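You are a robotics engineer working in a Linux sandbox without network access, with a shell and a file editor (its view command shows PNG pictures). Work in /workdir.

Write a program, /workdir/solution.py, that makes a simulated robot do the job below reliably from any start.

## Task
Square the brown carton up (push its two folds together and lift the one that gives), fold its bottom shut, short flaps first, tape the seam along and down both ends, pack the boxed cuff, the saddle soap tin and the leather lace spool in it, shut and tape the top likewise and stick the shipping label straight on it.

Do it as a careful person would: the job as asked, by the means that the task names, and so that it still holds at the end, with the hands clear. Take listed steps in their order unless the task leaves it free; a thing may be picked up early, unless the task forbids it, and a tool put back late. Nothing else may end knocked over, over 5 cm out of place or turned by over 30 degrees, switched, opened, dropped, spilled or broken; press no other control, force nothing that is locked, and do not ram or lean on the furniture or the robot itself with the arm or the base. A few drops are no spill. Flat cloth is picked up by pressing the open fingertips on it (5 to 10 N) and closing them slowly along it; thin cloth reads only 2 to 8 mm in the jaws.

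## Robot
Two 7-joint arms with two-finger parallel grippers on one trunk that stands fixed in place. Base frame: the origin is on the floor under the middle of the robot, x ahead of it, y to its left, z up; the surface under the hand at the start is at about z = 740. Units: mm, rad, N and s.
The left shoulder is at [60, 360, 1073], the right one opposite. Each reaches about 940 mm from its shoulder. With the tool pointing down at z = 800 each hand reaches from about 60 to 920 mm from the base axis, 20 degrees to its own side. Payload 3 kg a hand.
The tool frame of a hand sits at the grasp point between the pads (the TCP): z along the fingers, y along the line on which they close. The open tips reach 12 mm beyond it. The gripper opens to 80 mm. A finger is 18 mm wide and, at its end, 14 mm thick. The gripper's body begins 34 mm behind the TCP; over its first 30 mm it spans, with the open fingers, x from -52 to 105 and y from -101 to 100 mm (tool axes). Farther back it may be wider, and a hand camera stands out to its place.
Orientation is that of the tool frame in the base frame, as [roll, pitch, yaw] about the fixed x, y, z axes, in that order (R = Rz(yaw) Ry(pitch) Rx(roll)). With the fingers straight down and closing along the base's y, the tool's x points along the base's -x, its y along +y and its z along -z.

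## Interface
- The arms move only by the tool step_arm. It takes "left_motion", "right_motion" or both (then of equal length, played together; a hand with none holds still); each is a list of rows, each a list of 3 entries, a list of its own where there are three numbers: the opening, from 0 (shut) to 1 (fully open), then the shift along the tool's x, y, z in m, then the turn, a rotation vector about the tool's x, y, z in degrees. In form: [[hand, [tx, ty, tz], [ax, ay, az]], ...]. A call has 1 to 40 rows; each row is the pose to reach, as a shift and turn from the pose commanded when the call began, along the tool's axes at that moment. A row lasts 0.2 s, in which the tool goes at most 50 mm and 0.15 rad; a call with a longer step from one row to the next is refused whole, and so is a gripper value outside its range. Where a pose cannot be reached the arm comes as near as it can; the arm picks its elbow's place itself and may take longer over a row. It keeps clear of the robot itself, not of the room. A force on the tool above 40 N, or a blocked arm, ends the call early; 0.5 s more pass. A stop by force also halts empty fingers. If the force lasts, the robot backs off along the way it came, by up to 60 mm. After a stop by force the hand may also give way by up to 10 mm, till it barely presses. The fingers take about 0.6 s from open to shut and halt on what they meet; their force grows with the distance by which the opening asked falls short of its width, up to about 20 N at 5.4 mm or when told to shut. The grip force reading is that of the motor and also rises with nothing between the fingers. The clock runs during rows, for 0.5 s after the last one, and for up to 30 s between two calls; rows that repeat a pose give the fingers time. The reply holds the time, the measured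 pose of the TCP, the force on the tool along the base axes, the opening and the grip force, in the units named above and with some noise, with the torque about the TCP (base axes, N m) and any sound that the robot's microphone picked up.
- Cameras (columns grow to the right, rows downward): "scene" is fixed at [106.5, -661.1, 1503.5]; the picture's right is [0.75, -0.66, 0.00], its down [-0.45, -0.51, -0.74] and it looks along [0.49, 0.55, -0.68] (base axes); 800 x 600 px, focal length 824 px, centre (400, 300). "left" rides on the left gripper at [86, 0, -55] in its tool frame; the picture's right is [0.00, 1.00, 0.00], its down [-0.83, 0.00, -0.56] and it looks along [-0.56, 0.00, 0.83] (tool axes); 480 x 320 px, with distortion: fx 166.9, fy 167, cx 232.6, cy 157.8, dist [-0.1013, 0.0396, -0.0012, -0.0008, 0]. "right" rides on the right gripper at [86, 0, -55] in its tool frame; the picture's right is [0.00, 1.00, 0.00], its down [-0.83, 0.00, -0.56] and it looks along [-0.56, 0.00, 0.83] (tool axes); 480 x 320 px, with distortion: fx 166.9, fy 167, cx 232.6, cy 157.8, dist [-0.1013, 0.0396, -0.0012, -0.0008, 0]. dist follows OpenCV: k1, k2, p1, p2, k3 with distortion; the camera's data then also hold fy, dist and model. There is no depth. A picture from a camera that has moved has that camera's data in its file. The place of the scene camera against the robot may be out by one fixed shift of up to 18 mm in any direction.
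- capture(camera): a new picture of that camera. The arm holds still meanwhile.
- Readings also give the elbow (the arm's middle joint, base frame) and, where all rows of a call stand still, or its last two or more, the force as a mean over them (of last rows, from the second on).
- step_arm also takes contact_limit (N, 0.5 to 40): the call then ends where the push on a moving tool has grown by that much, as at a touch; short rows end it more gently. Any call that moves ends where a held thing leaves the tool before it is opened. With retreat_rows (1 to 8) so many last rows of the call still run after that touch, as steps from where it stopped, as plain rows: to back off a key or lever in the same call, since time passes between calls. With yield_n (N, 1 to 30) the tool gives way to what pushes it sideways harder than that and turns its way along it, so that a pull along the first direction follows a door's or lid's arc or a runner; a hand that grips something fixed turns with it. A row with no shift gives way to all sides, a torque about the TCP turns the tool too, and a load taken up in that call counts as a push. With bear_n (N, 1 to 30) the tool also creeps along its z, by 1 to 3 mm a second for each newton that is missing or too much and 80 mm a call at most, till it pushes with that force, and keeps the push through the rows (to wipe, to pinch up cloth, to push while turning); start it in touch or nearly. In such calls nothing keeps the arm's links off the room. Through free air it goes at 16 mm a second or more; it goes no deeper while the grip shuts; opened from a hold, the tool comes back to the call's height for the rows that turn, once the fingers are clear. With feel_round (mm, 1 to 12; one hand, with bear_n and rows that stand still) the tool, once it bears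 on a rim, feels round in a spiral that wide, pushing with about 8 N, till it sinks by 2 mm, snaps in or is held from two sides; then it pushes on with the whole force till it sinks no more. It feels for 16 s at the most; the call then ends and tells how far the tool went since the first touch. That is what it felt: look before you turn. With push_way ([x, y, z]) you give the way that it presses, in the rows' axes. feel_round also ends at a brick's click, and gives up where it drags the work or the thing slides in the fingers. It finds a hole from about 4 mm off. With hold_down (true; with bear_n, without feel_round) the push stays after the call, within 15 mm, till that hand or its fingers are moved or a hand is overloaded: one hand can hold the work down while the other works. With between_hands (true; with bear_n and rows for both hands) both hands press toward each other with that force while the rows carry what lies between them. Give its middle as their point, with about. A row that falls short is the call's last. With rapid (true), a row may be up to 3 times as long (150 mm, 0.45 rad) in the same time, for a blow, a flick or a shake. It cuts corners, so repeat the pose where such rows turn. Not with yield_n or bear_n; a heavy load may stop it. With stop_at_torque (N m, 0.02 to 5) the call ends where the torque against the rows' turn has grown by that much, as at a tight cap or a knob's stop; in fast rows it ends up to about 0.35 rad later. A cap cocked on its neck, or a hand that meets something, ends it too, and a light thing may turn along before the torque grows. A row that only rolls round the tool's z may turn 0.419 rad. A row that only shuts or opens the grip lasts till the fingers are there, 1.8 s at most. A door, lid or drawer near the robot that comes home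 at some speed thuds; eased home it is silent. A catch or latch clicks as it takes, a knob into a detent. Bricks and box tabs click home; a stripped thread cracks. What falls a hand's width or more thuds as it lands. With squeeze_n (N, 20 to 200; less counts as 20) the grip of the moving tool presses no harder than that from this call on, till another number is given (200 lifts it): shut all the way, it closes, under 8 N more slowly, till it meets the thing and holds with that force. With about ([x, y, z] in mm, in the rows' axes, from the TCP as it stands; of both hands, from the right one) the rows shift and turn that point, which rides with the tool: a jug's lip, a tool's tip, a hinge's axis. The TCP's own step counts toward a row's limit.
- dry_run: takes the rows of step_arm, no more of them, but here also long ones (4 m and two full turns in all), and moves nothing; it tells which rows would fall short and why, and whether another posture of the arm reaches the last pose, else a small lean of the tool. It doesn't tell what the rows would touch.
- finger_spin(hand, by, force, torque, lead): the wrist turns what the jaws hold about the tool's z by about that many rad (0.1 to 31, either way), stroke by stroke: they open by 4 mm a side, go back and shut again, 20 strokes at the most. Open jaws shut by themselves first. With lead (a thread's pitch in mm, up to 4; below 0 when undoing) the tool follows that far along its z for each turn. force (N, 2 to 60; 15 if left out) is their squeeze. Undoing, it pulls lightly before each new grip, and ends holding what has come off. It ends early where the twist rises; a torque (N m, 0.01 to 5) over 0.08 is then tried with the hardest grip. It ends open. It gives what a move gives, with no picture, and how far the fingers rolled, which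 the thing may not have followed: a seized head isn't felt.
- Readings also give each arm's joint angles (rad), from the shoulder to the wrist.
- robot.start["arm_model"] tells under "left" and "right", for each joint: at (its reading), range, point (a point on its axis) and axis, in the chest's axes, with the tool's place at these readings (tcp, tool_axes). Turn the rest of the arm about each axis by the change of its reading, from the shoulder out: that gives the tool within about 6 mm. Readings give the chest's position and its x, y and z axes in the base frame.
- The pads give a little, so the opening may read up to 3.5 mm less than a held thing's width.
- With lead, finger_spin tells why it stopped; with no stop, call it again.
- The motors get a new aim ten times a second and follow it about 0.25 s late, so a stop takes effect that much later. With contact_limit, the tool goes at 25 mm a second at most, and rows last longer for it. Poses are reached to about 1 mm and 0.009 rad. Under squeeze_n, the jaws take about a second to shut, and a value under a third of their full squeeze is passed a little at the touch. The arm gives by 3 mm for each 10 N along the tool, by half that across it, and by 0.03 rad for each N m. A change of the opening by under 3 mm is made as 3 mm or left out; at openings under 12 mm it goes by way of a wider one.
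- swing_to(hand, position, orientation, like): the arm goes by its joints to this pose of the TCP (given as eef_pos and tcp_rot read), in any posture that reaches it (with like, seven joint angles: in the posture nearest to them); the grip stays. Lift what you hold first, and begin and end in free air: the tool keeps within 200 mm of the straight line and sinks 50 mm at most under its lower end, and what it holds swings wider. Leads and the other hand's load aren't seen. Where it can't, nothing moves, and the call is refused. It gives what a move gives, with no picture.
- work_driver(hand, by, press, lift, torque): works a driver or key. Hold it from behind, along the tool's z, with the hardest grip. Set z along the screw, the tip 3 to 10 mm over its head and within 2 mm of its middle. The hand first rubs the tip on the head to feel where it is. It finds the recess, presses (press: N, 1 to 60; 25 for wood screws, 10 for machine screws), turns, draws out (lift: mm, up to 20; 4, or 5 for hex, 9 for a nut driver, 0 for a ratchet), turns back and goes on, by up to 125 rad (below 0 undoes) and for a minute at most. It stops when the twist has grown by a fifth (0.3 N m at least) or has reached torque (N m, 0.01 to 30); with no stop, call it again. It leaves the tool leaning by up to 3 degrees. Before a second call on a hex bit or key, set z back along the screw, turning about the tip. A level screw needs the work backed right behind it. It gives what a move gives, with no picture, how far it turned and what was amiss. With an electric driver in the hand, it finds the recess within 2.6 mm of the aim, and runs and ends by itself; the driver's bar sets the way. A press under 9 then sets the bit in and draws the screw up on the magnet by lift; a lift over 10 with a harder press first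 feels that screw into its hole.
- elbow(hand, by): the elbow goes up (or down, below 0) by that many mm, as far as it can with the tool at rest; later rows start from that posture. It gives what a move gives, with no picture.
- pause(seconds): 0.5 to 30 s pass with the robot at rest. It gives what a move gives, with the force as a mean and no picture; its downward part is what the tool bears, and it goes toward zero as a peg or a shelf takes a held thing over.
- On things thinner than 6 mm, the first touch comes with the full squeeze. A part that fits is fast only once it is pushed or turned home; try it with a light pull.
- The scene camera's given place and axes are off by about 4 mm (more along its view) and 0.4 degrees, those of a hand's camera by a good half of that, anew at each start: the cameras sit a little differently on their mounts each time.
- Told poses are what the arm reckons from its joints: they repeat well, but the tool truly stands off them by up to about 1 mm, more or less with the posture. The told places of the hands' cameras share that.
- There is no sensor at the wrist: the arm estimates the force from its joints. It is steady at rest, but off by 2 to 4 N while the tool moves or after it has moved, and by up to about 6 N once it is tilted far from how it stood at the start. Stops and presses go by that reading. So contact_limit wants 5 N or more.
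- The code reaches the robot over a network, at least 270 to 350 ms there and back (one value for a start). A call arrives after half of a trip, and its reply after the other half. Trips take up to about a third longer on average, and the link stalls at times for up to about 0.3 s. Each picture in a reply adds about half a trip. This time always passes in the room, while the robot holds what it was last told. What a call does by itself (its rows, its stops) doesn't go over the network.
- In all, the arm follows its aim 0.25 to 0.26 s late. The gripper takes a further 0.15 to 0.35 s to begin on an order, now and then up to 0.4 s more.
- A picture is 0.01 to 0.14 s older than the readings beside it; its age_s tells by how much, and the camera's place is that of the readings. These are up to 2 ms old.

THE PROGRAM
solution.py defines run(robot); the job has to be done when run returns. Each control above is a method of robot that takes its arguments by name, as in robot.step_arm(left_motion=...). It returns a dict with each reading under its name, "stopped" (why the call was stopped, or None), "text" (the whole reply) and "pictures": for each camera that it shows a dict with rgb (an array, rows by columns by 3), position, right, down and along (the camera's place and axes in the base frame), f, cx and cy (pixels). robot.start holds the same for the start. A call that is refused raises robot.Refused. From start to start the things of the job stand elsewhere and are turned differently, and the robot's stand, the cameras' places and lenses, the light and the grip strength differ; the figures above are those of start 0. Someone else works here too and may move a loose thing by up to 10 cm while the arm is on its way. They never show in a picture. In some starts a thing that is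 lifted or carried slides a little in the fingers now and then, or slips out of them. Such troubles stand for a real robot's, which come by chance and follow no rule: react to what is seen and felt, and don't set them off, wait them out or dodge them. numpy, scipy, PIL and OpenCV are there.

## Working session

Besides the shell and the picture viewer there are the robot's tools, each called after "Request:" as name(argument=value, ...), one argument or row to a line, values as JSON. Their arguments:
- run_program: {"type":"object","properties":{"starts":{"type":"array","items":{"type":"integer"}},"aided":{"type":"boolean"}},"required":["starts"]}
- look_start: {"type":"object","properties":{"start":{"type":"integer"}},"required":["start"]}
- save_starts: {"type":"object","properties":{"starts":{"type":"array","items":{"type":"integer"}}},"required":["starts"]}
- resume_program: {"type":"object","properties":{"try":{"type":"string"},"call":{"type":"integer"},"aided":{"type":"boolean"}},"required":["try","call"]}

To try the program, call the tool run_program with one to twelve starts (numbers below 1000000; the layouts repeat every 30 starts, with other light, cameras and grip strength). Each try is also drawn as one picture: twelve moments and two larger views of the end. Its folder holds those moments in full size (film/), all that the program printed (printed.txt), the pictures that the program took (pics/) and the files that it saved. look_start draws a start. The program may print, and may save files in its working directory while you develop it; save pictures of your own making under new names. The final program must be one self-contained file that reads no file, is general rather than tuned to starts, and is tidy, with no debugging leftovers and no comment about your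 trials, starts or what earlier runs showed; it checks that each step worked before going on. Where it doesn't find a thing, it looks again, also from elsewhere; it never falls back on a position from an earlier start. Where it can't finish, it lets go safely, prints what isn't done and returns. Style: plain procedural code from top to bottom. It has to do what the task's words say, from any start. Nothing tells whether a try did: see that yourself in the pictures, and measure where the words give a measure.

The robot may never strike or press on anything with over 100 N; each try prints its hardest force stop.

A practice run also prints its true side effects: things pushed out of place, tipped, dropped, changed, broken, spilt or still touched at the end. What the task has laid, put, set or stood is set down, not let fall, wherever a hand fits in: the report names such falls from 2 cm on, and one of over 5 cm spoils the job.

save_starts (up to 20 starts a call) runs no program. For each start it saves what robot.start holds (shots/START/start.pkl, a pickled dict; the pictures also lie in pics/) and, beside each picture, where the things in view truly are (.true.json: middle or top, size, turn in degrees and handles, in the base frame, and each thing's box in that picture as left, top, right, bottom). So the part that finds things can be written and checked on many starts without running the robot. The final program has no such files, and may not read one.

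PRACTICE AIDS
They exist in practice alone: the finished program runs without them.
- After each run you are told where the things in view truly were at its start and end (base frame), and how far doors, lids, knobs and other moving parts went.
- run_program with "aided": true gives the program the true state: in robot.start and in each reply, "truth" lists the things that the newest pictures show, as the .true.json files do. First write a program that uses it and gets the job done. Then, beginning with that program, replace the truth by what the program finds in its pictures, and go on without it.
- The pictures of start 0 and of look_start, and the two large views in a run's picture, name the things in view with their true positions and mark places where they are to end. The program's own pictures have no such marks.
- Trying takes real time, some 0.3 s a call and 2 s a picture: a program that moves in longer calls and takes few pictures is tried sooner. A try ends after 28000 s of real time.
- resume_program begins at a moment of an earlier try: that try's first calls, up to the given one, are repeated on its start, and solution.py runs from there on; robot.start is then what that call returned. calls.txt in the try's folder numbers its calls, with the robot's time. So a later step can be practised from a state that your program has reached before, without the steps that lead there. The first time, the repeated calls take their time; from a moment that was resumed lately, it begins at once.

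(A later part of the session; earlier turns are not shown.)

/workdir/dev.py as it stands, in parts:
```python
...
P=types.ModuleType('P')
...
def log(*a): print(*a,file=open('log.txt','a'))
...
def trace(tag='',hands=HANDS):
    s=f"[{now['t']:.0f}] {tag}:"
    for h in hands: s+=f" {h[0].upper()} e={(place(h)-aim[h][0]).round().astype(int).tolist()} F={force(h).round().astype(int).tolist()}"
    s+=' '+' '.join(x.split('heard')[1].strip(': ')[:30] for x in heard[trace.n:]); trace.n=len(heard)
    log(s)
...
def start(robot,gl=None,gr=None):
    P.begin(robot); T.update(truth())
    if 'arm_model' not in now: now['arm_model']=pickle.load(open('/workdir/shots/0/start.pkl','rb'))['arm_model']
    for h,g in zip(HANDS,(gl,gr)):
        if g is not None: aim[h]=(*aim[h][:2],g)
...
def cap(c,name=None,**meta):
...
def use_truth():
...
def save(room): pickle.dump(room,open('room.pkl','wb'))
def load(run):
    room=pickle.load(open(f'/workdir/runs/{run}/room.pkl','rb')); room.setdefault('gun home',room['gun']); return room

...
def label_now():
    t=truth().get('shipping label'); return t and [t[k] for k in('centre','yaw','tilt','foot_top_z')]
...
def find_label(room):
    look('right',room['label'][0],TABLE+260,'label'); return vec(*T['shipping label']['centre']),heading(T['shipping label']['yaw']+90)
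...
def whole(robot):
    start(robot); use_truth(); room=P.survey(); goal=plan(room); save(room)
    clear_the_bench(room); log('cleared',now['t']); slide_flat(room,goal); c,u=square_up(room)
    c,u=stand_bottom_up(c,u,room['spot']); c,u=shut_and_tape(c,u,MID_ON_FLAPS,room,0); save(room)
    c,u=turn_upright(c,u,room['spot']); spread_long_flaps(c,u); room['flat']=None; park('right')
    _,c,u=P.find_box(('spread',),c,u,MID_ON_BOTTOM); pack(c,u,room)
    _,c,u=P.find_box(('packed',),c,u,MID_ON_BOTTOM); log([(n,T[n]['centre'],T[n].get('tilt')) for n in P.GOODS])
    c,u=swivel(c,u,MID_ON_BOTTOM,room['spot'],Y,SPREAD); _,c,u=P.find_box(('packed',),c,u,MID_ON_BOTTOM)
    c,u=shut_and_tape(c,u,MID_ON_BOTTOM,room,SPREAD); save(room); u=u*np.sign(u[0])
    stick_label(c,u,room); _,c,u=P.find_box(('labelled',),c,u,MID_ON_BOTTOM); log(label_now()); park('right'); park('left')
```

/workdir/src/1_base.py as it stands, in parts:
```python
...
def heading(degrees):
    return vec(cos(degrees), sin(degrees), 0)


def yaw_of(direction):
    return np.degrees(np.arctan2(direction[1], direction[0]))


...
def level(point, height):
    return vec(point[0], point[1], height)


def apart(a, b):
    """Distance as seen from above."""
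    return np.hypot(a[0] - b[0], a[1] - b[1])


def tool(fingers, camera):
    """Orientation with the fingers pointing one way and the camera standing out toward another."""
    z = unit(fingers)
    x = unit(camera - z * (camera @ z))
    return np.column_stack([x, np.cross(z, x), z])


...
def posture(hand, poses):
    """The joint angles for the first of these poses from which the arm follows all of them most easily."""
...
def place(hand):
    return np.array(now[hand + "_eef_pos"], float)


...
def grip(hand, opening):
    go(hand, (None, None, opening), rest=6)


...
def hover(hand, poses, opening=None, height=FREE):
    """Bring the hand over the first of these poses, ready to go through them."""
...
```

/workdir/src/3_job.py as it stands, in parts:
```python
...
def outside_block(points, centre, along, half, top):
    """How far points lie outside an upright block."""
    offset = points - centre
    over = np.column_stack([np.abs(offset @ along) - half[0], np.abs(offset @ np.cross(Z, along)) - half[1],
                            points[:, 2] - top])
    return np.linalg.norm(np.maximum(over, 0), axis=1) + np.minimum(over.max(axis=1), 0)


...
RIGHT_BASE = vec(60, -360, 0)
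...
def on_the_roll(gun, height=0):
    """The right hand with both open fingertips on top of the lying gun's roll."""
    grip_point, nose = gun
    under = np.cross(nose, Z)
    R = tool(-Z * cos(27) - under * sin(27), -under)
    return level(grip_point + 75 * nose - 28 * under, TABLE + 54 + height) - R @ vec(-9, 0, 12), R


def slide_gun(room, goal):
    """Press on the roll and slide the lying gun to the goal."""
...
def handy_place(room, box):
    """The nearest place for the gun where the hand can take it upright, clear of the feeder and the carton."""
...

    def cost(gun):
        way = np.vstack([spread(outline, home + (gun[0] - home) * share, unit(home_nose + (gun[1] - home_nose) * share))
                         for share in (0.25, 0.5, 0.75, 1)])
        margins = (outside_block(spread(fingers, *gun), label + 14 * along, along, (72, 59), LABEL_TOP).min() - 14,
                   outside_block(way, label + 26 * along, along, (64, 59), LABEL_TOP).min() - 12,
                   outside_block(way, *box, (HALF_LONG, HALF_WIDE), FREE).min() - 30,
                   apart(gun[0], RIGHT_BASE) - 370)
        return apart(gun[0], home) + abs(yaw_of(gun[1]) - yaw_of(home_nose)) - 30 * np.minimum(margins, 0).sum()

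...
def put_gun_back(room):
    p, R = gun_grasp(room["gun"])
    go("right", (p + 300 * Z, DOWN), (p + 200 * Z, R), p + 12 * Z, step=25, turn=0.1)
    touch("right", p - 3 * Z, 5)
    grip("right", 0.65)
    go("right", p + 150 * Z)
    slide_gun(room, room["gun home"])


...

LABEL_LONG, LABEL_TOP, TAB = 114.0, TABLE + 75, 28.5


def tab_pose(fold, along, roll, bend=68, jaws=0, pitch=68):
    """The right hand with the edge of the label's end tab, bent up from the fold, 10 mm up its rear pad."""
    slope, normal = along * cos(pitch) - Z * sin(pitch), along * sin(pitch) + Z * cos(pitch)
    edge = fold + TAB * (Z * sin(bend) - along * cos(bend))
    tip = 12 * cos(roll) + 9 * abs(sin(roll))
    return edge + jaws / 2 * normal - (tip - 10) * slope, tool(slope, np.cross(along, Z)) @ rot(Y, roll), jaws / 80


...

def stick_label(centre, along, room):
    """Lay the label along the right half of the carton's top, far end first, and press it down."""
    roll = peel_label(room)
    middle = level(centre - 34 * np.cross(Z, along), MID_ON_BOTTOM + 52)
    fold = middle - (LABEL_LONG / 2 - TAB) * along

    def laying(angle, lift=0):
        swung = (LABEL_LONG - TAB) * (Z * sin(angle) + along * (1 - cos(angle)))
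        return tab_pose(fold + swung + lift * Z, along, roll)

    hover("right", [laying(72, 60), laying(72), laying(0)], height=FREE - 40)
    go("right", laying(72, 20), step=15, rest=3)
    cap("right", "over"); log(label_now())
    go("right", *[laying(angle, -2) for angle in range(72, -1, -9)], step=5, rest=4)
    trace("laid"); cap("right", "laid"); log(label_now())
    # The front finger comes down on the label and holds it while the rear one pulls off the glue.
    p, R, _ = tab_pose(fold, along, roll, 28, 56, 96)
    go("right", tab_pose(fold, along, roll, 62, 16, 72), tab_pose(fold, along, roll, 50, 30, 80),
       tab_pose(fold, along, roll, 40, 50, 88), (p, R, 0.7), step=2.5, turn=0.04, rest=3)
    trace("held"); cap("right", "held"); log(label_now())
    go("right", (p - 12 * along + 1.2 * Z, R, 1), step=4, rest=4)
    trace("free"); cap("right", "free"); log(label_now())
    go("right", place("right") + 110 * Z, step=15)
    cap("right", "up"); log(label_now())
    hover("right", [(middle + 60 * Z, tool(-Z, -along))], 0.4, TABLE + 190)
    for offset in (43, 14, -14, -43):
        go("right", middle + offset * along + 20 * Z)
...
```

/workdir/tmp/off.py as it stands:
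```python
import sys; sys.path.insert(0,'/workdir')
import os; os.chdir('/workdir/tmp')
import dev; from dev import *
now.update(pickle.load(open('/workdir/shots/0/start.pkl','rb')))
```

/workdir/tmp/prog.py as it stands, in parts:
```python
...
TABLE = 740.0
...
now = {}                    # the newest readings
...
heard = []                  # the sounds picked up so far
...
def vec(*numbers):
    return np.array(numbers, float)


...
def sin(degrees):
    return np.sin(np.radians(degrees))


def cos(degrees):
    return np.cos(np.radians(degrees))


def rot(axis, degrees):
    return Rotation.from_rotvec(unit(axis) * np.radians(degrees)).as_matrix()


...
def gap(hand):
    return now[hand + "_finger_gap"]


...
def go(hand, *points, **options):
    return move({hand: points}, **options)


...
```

View /workdir/tmp/a.png

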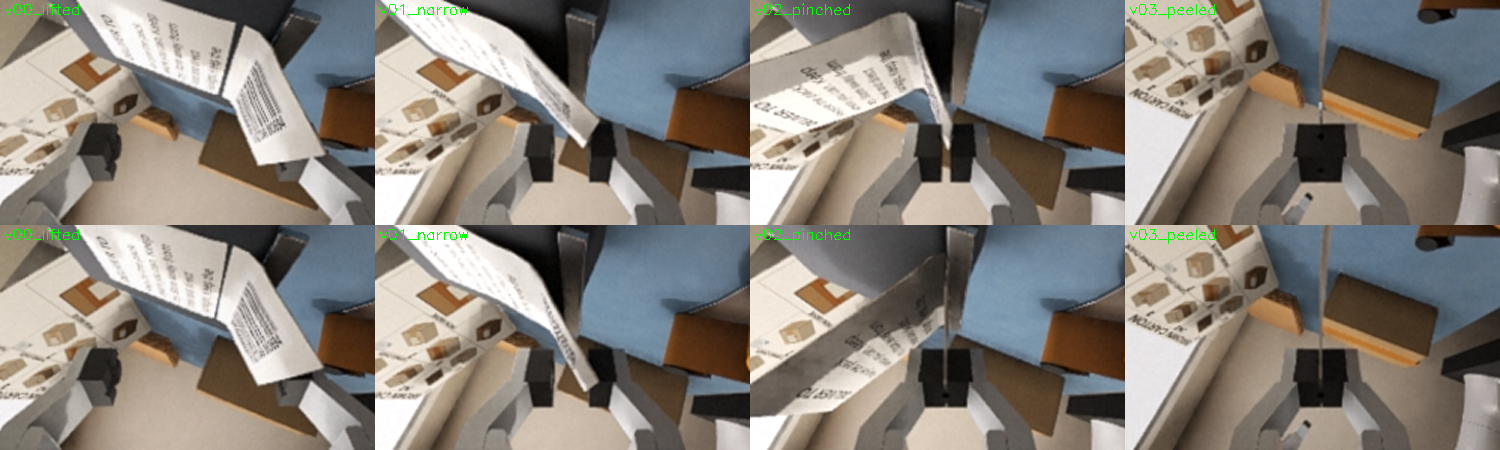

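```bash
cd /workdir; cat > tmp/t2.py <<'E'
from off import *
import json,glob
np.set_printoptions(precision=2,suppress=True,linewidth=200)
L={}
for s in range(30):
    for f in glob.glob(f'/workdir/shots/{s}/pics/*.true.json'):
        d=json.load(open(f)); d=d if isinstance(d,list) else d.get('things',d)
        for t in d:
            if t['name']=='shipping label': L[s]=(vec(*t['centre']),heading(t['yaw']+90))
pitch=float(sys.argv[1])
for s in (0,1,2,4,5,6,8,12,13,14,17,18,19,21,23,26):
    m,a=L[s]; o=f'{s:2d} {m[:2]} {yaw_of(a):4.0f}'
    for hand in HANDS:
        o+=' | '+hand[0]
        best=[]
        for cam in (1,-1):
          for lean in (-45,-30,-15,0,15,30,45):
            slope=a*cos(pitch)-Z*sin(pitch); left=np.cross(Z,a)
            R=tool(slope*cos(lean)-left*sin(lean),cam*left); p=m-42*a
            c,q=posture(hand,[(p,R),(p+25*Z,R),(p-10*a+130*Z,R)])
            best.append((c+max(0,.4-abs(q[5]))*.5+abs(lean)/300,cam,lean,c,q))
        best.sort(key=lambda b:b[0])
        for b in best[:2]: o+=f' cam{b[1]:+d} lean{b[2]:+3d} c={b[3]:.2f} q456={b[4][3:6]}'
    print(o)
E
cd tmp; time python3 t2.py 55
```

```text
 0 [ 578. -450.]  -19 | l cam+1 lean+30 c=1.16 q456=[0.49 0.05 0.33] cam+1 lean+45 c=1.13 q456=[0.49 0.32 0.27] | r cam-1 lean+30 c=0.02 q456=[ 2.43 -1.65  0.68] cam+1 lean+30 c=0.02 q456=[ 2.43 -1.65  0.68]
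 1 [ 515. -341.]    9 | l cam+1 lean +0 c=0.01 q456=[ 0.85 -0.71  1.01] cam-1 lean +0 c=0.01 q456=[ 0.85 -0.71  1.01] | r cam+1 lean-30 c=0.06 q456=[2.64 1.78 0.68] cam+1 lean-45 c=0.02 q456=[2.57 1.46 0.91]
 2 [ 510. -365.]    0 | l cam+1 lean +0 c=0.01 q456=[ 0.87 -0.72  0.91] cam-1 lean +0 c=0.01 q456=[ 0.87 -0.72  0.91] | r cam+1 lean-45 c=0.05 q456=[2.62 1.62 0.92] cam-1 lean+45 c=0.05 q456=[ 2.63 -1.65  0.9 ]
 4 [ 513. -381.]  -12 | l cam+1 lean +0 c=0.01 q456=[ 0.97 -0.74  0.73] cam-1 lean +0 c=0.03 q456=[ 0.96 -0.84  0.76] | r cam-1 lean+30 c=0.06 q456=[ 2.63 -1.71  0.7 ] cam+1 lean+30 c=0.06 q456=[ 2.64 -1.71  0.7 ]
 5 [ 643. -320.]  -34 | l cam+1 lean +0 c=0.00 q456=[ 1.1  -0.49  0.33] cam+1 lean-15 c=0.01 q456=[ 0.93 -0.79  0.64] | r cam-1 lean +0 c=0.02 q456=[ 2.25 -1.65  0.38] cam+1 lean +0 c=0.02 q456=[ 2.25 -1.65  0.38]
 6 [ 510. -465.]    0 | l cam+1 lean+45 c=0.46 q456=[ 0.52 -0.06  0.1 ] cam+1 lean+30 c=0.69 q456=[ 0.5  -0.23  0.41] | r cam+1 lean-30 c=0.03 q456=[2.6  1.61 0.72] cam+1 lean-45 c=0.01 q456=[2.5  1.34 0.99]
 8 [ 572. -375.]   26 | l cam-1 lean+30 c=0.06 q456=[ 0.56 -0.75  0.67] cam+1 lean+30 c=0.06 q456=[ 0.56 -0.75  0.67] | r cam+1 lean-15 c=0.02 q456=[2.46 1.57 0.55] cam+1 lean-30 c=0.01 q456=[2.38 1.26 0.83]
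12 [ 455. -283.]    2 | l cam+1 lean +0 c=0.01 q456=[ 1.52 -0.91  0.74] cam-1 lean +0 c=0.01 q456=[ 1.52 -0.91  0.74] | r cam-1 lean+45 c=0.08 q456=[ 2.69 -1.43  0.97] cam+1 lean+45 c=0.08 q456=[ 2.69 -1.43  0.97]
13 [ 591. -433.]  -34 | l cam+1 lean+30 c=0.48 q456=[0.5  0.32 0.44] cam-1 lean+30 c=0.48 q456=[0.5  0.31 0.44] | r cam-1 lean+15 c=0.02 q456=[ 2.39 -1.57  0.54] cam+1 lean+15 c=0.02 q456=[ 2.39 -1.57  0.54]
14 [ 512. -330.]   22 | l cam+1 lean+15 c=0.01 q456=[ 1.09 -0.85  0.79] cam-1 lean+15 c=0.01 q456=[ 1.09 -0.85  0.79] | r cam+1 lean-15 c=0.08 q456=[2.64 1.89 0.5 ] cam+1 lean-30 c=0.03 q456=[2.6  1.5  0.76]
17 [ 499. -350.]   31 | l cam-1 lean+15 c=0.01 q456=[ 0.65 -0.73  1.07] cam+1 lean+15 c=0.01 q456=[ 0.65 -0.73  1.07] | r cam+1 lean-30 c=0.01 q456=[2.57 1.26 0.83] cam+1 lean-15 c=0.06 q456=[2.65 1.62 0.58]
18 [ 536. -466.]  -10 | l cam+1 lean+30 c=1.00 q456=[ 0.5  -0.07  0.33] cam+1 lean+45 c=0.89 q456=[0.5  0.12 0.14] | r cam+1 lean-30 c=0.03 q456=[2.56 1.85 0.64] cam+1 lean-45 c=0.02 q456=[2.51 1.57 0.92]
19 [ 499. -390.]   19 | l cam+1 lean+30 c=0.01 q456=[ 0.97 -1.02  0.53] cam-1 lean+30 c=0.01 q456=[ 0.97 -1.02  0.53] | r cam+1 lean-30 c=0.03 q456=[2.61 1.4  0.79] cam+1 lean-15 c=0.09 q456=[2.66 1.78 0.53]
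21 [ 637. -308.]   15 | l cam+1 lean+15 c=0.01 q456=[ 0.81 -0.74  0.69] cam-1 lean+15 c=0.01 q456=[ 0.81 -0.74  0.69] | r cam+1 lean-15 c=0.02 q456=[2.28 1.87 0.38] cam+1 lean-30 c=0.02 q456=[2.28 1.57 0.67]
23 [ 572. -224.]  -18 | l cam+1 lean +0 c=0.01 q456=[ 1.64 -1.13  0.34] cam+1 lean-15 c=0.01 q456=[ 1.54 -1.02  0.68] | r cam-1 lean +0 c=0.02 q456=[ 2.4  -1.91  0.35] cam+1 lean +0 c=0.02 q456=[ 2.4  -1.91  0.35]
26 [ 610. -365.]    0 | l cam+1 lean+15 c=0.01 q456=[ 0.67 -0.57  0.59] cam-1 lean+15 c=0.04 q456=[ 0.67 -0.8   0.63] | r cam+1 lean-30 c=0.02 q456=[2.39 1.83 0.6 ] cam-1 lean+30 c=0.02 q456=[ 2.39 -1.86  0.59]
real	0m42.874s
user	0m42.001s
sys	0m0.185s
```

```bash
cd /workdir; python3 - <<'E'
s=open('src/3_job.py').read()
a=s.index('def tab_pose'); b=s.index('def stick_label')
s=s[:a]+'''def tab_pose(fold, along, roll, bend=62, jaws=0, pitch=62):
    """The right hand with the edge of the label's end tab, bent up from the fold, in the middle of its rear pad."""
    slope, normal = along * cos(pitch) - Z * sin(pitch), along * sin(pitch) + Z * cos(pitch)
    edge = fold + TAB * (Z * sin(bend) - along * cos(bend))
    return edge + jaws / 2 * normal, tool(slope, np.cross(along, Z)) @ rot(Y, roll), jaws / 80


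def label_approach(label):
    """The fold of the label on the feeder, its direction, and the roll of the hand that suits the arm there."""
    middle, along = label
    fold = level(middle - (LABEL_LONG / 2 - TAB - 1) * along, LABEL_TOP)

    def strain(roll):
        p, R, _ = tab_pose(fold, along, roll)
        cost, q = posture("right", [(p - 25 * Z, R), (p - 30 * along + 130 * Z, R)])
        return cost + max(0, 0.45 - abs(q[5])) + abs(roll) / 400

    return fold, along, min((-35, -25, -15, 0, 15, 25, 35), key=strain)


def peel_label(room):
    """Lift the overhanging end of the label with one finger, pinch it and peel the label off the feeder."""
    room["label"] = find_label(room)
    fold, along, roll = label_approach(room["label"])
    lifting = [tab_pose(fold, along, roll, bend, 38) for bend in (0, 11, 22, 33)]
    p, R, opening = lifting[0]
    under = p - 4 * Z
    hover("right", [(under - 10 * along, R), lifting[-1]], opening, TABLE + 230)
    go("right", under - 10 * along + 30 * Z, step=20)
    go("right", under - 10 * along, step=8)
    go("right", under, *lifting, step=2.5, rest=2)
    cap("right", "lifted")
    grip("right", 0)
    trace(f"label pinched roll {roll} gap {gap('right')} q={vec(*now['right_joint angles']).round(2)}")
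    cap("right", "pinched")
    p = place("right")
    go("right", p + 8 * Z, p - 8 * along + 28 * Z, p - 25 * along + 70 * Z, p - 30 * along + 130 * Z, step=5)
    cap("right", "peeled"); log("in hand", (tab_pose(fold, along, 0)[1].T @ (vec(*label_now()[0]) - place("right"))).round(), label_now(), yaw_of(along) - 90)
    return roll


'''+s[b:]
s=s.replace("laying(72, 60), laying(72)","laying(68, 60), laying(68)").replace("laying(72, 20)","laying(68, 20)").replace("range(72, -1, -9)","range(63, -1, -9)")
s=s.replace("tab_pose(fold, along, roll, 28, 56, 96)","tab_pose(fold, along, roll, 34 + abs(roll) / 5, 56, 96)").replace("tab_pose(fold, along, roll, 40, 50, 88)","tab_pose(fold, along, roll, 46, 50, 88)").replace("62, 16, 72)","60, 16, 68)").replace("50, 30, 80)","54, 30, 78)")
# gun
s=s.replace('''    def cost(gun):
''','''    p, R, _ = tab_pose(*label_approach(room["label"]), 0, 38)
    peeling = p - 10 * along - 4 * Z + np.array([(x, y, -34) for x in (-31, 0, 31) for y in range(-104, 105, 16)]) @ R.T

    def cost(gun):
''').replace('''                   apart(gun[0], RIGHT_BASE) - 370)''','''                   outside_block(peeling, gun[0] - 50 * gun[1], gun[1], (64, 11), TABLE + 47).min() - 6,
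                   outside_block(peeling, on_the_roll(gun)[0], gun[1], (53, 53), TABLE + 58).min() - 6,
                   apart(gun[0], RIGHT_BASE) - 370)''')
s=s.replace('''    go("right", p + 150 * Z)
    slide_gun(room, room["gun home"])
''','''    go("right", p + 150 * Z)
''')
open('src/3_job.py','w').write(s)
s=open('dev.py').read()
s=s.replace("room,0); save(room)","room,0); slide_gun(room,room['gun home']); save(room)").replace("stick_label(c,u,room); _","stick_label(c,u,room); slide_gun(room,room['gun home']); _")
open('dev.py','w').write(s)
E
cat > tmp/t3.py <<'E'
from off import *
import time
for name,g,yaw,l,ly,Ty in (('17',(318,-303),91,(499,-350),31,50),('12',(336,-364),96,(455,-283),2,100),('nom',(357,-421),90,(510,-365),0,0),('4',(339,-409),74,(513,-381),-12,0),('5',(479,-393),83,(643,-320),-34,50),('21',(460,-411),71,(637,-308),15,50),('1',(399,-369),93,(515,-341),9,50),('6',(357,-521),90,(510,-465),0,-100),('19',(358,-399),88,(499,-390),19,0),('14',(367,-420),93,(512,-330),22,0),('9',(401,-355),83,(545,-349),-4,50)):
    t=time.time(); room={'gun home':(vec(*g,740),heading(yaw)),'label':(vec(*l,815),heading(ly))}
    y=max(Ty+70,70,l[1]+420); h=handy_place(room,(vec(450,y,740),X))
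    print(name,'spot y',y,'handy',h[0][:2],round(yaw_of(h[1])),'shift',(h[0][:2]-g),'r',apart(h[0],RIGHT_BASE).round(),'roll',label_approach(room['label'])[2],round(time.time()-t,1))
E
cd tmp; python3 t3.py; cd ..; cat > solution.py <<'E'
import sys; sys.path.insert(0,'/workdir')
import dev; from dev import *
def run(robot):
    start(robot,1,.65); use_truth(); room=load('052_start26'); save(room); room['flat']=None
    e=float(open('/workdir/tmp/e').read()); room['label']=(vec(610,-365,815),X)
    slide_gun(room,handy_place(room,(vec(490,71,740),X)))
    P.find_label=lambda room:(vec(610+e,-365,815),X)
    P.peel_label(room); print(open('log.txt').read())
E
echo 1.5 > tmp/e
```

```text
17 spot y 120 handy [ 398. -203.] 91 shift [ 80. 100.] r 373.0 roll -35 1.5
12 spot y 170 handy [ 376. -164.] 84 shift [ 40. 200.] r 372.0 roll 35 1.6
nom spot y 70 handy [ 417. -261.] 90 shift [ 60. 160.] r 370.0 roll -35 1.5
4 spot y 70 handy [ 419. -259.] 86 shift [ 80. 150.] r 373.0 roll 35 1.5
5 spot y 120 handy [ 479. -393.] 83 shift [0. 0.] r 420.0 roll 15 1.6
21 spot y 120 handy [ 440. -411.] 71 shift [-20.   0.] r 383.0 roll -25 1.5
1 spot y 120 handy [ 419. -239.] 93 shift [ 20. 130.] r 379.0 roll -35 1.5
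6 spot y 70 handy [ 437. -331.] 78 shift [ 80. 190.] r 378.0 roll -35 1.5
19 spot y 70 handy [ 418. -249.] 76 shift [ 60. 150.] r 375.0 roll -35 1.4
14 spot y 90 handy [ 407. -220.] 93 shift [ 40. 200.] r 374.0 roll -35 1.5
9 spot y 120 handy [ 421. -245.] 95 shift [ 20. 110.] r 379.0 roll 25 1.4
```

Request:
resume_program(
  try="063_start26",
  call=432,
  aided=true,
)

```text
start 26: the program ran to its end; ended at 1110 s after 23 calls; force stops 1, the hardest at 40 N; side effects: order label is still touched; picture: runs/076_start26/film.png
truly, at the start (base frame, mm): brown carton middle [500.0, 95.0, 742.0], turned -90.0 degrees; boxed cuff middle [588.0, 428.0, 758.0], turned -116.0 degrees; brown carton inside top [455.0, 95.0, 818.0], turned -90.0 degrees; saddle soap tin middle [660.0, 239.0, 753.0], turned -30.0 degrees; leather lace spool middle [465.0, 386.0, 758.0], turned 152.0 degrees; shipping label middle [610.0, -365.0, 815.0], turned -90.0 degrees; brown carton back wall middle [500.0, -55.0, 751.0], turned to 178.0 degrees (shut 90.0, open 0.0); brown carton back bottom flap middle [411.0, -55.0, 751.0], turned to 0.0 degrees (shut 90.0, open 0.0); brown carton back top flap middle [589.0, -55.0, 751.0], turned to 0.0 degrees (shut 90.0, open 0.0); red tape gun middle [440.0, -381.0, 769.0], turned 90.0 degrees; brown carton front bottom flap middle [411.0, 95.0, 742.0], turned to 0.0 degrees (shut 90.0, open 0.0); brown carton front top flap middle [589.0, 95.0, 742.0], turned to 0.0 degrees (shut 90.0, open 0.0); brown carton left wall middle [500.0, 125.0, 748.0], turned to 2.0 degrees (shut 90.0, open 0.0); label feeder middle [636.0, -365.0, 777.0], turned -90.0 degrees; brown carton left bottom flap middle [415.0, 125.0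, 748.0], turned to 0.0 degrees (shut 90.0, open 0.0); brown carton left top flap middle [585.0, 125.0, 748.0], turned to 0.0 degrees (shut 90.0, open 0.0)
truly, at the end (base frame, mm): brown carton middle [487.0, 148.0, 792.0], turned 0.0 degrees; shipping label middle [568.0, -365.0, 923.0], turned -90.0 degrees; brown carton right top flap middle [559.0, 69.0, 837.0], turned to 93.3 degrees (shut 90.0, open 0.0); brown carton back top flap middle [493.0, 33.0, 843.0], turned to 90.3 degrees (shut 90.0, open 0.0); brown carton front top flap middle [487.0, 110.0, 843.0], turned to 90.3 degrees (shut 90.0, open 0.0); label feeder middle [636.0, -365.0, 777.0], turned -90.0 degrees; brown carton left top flap middle [421.0, 73.0, 838.0], turned to 91.6 degrees (shut 90.0, open 0.0); red tape gun middle [406.0, -385.0, 769.0], turned 102.0 degrees; brown carton right wall middle [597.0, 70.0, 792.0], turned to 87.5 degrees (shut 90.0, open 0.0); brown carton back wall middle [492.0, -5.0, 792.0], turned to 92.5 degrees (shut 90.0, open 0.0); brown carton left wall middle [383.0, 72.0, 792.0], turned to 87.5 degrees (shut 90.0, open 0.0); taped parcel middle [870.0, -440.0, 800.0], turned -87.0 degrees; carton leaflet middle [869.0, -15.0, 873.0], turned -90.0 degrees
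truly, parts that move: brown carton back wall turns from 90 (shut) to 0 (open) degrees: 178 at the start, 92.5 to 178 on the way, 92.5 at the end; brown carton back bottom flap turns from 90 (shut) to 0 (open) degrees: 0 at the start, 0 to 0 on the way, 0 at the end; brown carton back top flap turns from 90 (shut) to 0 (open) degrees: 0 at the start, 0 to 90.3 on the way, 90.3 at the end; brown carton front bottom flap turns from 90 (shut) to 0 (open) degrees: 0 at the start, 0 to 0 on the way, 0 at the end; brown carton front top flap turns from 90 (shut) to 0 (open) degrees: 0 at the start, 0 to 90.3 on the way, 90.3 at the end; brown carton left wall turns from 90 (shut) to 0 (open) degrees: 2 at the start, 2 to 87.5 on the way, 87.5 at the end; brown carton left bottom flap turns from 90 (shut) to 0 (open) degrees: 0 at the start, 0 to 0 on the way, 0 at the end; brown carton left top flap turns from 90 (shut) to 0 (open) degrees: 0 at the start, 0 to 91.6 on the way, 91.6 at the end
!! [1102] ['grip:227', 'peel_label:872'] stopped in row 1 (right hand): the force on the tool passed its limit at 40 N (the readings are from after the []
!! ['grip:227', 'peel_label:872']
[1102] label pinched roll 25 gap 0.4 q=[ 0.    0.3   0.    2.38 -1.63  0.44  0.07]: L e=[0, 0, -1] F=[0, 1, -2] R e=[0, 0, 0] F=[2, 2, 5] 
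in hand [-0.  5. 53.] [[568.0, -365.0, 923.0], -90.0, 68, [870.0, 975.0]] -90.0
```

```bash
cd /workdir; echo -1.5 > tmp/e
```

```text
(no output)
```

Request:
resume_program(
  try="063_start26",
  call=432,
  aided=true,
)

```text
start 26: the program ran to its end; ended at 1111 s after 23 calls; force stops 0; side effects: order label is still touched; picture: runs/077_start26/film.png
truly, at the start (base frame, mm): brown carton middle [500.0, 95.0, 742.0], turned -90.0 degrees; boxed cuff middle [588.0, 428.0, 758.0], turned -116.0 degrees; brown carton inside top [455.0, 95.0, 818.0], turned -90.0 degrees; saddle soap tin middle [660.0, 239.0, 753.0], turned -30.0 degrees; leather lace spool middle [465.0, 386.0, 758.0], turned 152.0 degrees; shipping label middle [610.0, -365.0, 815.0], turned -90.0 degrees; brown carton back wall middle [500.0, -55.0, 751.0], turned to 178.0 degrees (shut 90.0, open 0.0); brown carton back bottom flap middle [411.0, -55.0, 751.0], turned to 0.0 degrees (shut 90.0, open 0.0); brown carton back top flap middle [589.0, -55.0, 751.0], turned to 0.0 degrees (shut 90.0, open 0.0); red tape gun middle [440.0, -381.0, 769.0], turned 90.0 degrees; brown carton front bottom flap middle [411.0, 95.0, 742.0], turned to 0.0 degrees (shut 90.0, open 0.0); brown carton front top flap middle [589.0, 95.0, 742.0], turned to 0.0 degrees (shut 90.0, open 0.0); brown carton left wall middle [500.0, 125.0, 748.0], turned to 2.0 degrees (shut 90.0, open 0.0); label feeder middle [636.0, -365.0, 777.0], turned -90.0 degrees; brown carton left bottom flap middle [415.0, 125.0, 748.0], turned to 0.0 degrees (shut 90.0, open 0.0); brown carton left top flap middle [585.0, 125.0, 748.0], turned to 0.0 degrees (shut 90.0, open 0.0)
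truly, at the end (base frame, mm): brown carton middle [487.0, 148.0, 792.0], turned 0.0 degrees; shipping label middle [569.0, -364.0, 924.0], turned -90.0 degrees; brown carton right top flap middle [559.0, 69.0, 837.0], turned to 93.3 degrees (shut 90.0, open 0.0); brown carton back top flap middle [493.0, 33.0, 843.0], turned to 90.3 degrees (shut 90.0, open 0.0); brown carton front top flap middle [487.0, 110.0, 843.0], turned to 90.3 degrees (shut 90.0, open 0.0); label feeder middle [636.0, -365.0, 777.0], turned -90.0 degrees; brown carton left top flap middle [421.0, 73.0, 838.0], turned to 91.6 degrees (shut 90.0, open 0.0); brown carton right wall middle [597.0, 70.0, 792.0], turned to 87.5 degrees (shut 90.0, open 0.0); red tape gun middle [406.0, -386.0, 769.0], turned 102.0 degrees; brown carton back wall middle [492.0, -5.0, 792.0], turned to 92.5 degrees (shut 90.0, open 0.0); brown carton left wall middle [383.0, 72.0, 792.0], turned to 87.5 degrees (shut 90.0, open 0.0); taped parcel middle [870.0, -440.0, 800.0], turned -87.0 degrees; carton leaflet middle [869.0, -15.0, 873.0], turned -90.0 degrees
truly, parts that move: brown carton back wall turns from 90 (shut) to 0 (open) degrees: 178 at the start, 92.5 to 178 on the way, 92.5 at the end; brown carton back bottom flap turns from 90 (shut) to 0 (open) degrees: 0 at the start, 0 to 0 on the way, 0 at the end; brown carton back top flap turns from 90 (shut) to 0 (open) degrees: 0 at the start, 0 to 90.3 on the way, 90.3 at the end; brown carton front bottom flap turns from 90 (shut) to 0 (open) degrees: 0 at the start, 0 to 0 on the way, 0 at the end; brown carton front top flap turns from 90 (shut) to 0 (open) degrees: 0 at the start, 0 to 90.3 on the way, 90.3 at the end; brown carton left wall turns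 from 90 (shut) to 0 (open) degrees: 2 at the start, 2 to 87.5 on the way, 87.5 at the end; brown carton left bottom flap turns from 90 (shut) to 0 (open) degrees: 0 at the start, 0 to 0 on the way, 0 at the end; brown carton left top flap turns from 90 (shut) to 0 (open) degrees: 0 at the start, 0 to 91.6 on the way, 91.6 at the end
[1103] label pinched roll 25 gap 0.4 q=[ 0.03  0.29 -0.02  2.38 -1.66  0.44  0.12]: L e=[0, 0, -1] F=[0, 0, -2] R e=[4, 2, 7] F=[9, 0, 14] 
in hand [ 2.  5. 57.] [[569.0, -364.0, 924.0], -90.0, 68, [872.0, 977.0]] -90.0
```

```bash
cd /workdir
python3 - <<'E'
s=open('src/3_job.py').read()
s=s.replace("TABLE + 75, 28.5","TABLE + 75, 38.0")
s=s.replace("lifting = [tab_pose(fold, along, roll, bend, 38) for bend in (0, 11, 22, 33)]","lifting = [tab_pose(fold + bend / 13 * Z, along, roll, bend, 38) for bend in (0, 13, 26, 39)]")
s=s.replace("34 + abs(roll) / 5, 56, 96","24 + abs(roll) / 7, 56, 96").replace("46, 50, 88)","40, 50, 88)").replace("54, 30, 78)","52, 30, 78)")
open('src/3_job.py','w').write(s)
E
cat > solution.py <<'E'
import sys; sys.path.insert(0,'/workdir')
import dev; from dev import *
def run(robot):
    try: dev.whole(robot)
    finally: print(''.join(l[:150].rstrip()+'\n' for l in open('log.txt') if any(k in l for k in('handy','in hand','pinched','laid','labelled','lost')))); print(heard.count('rip'), label_now())
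E
```

```text
(no output)
```

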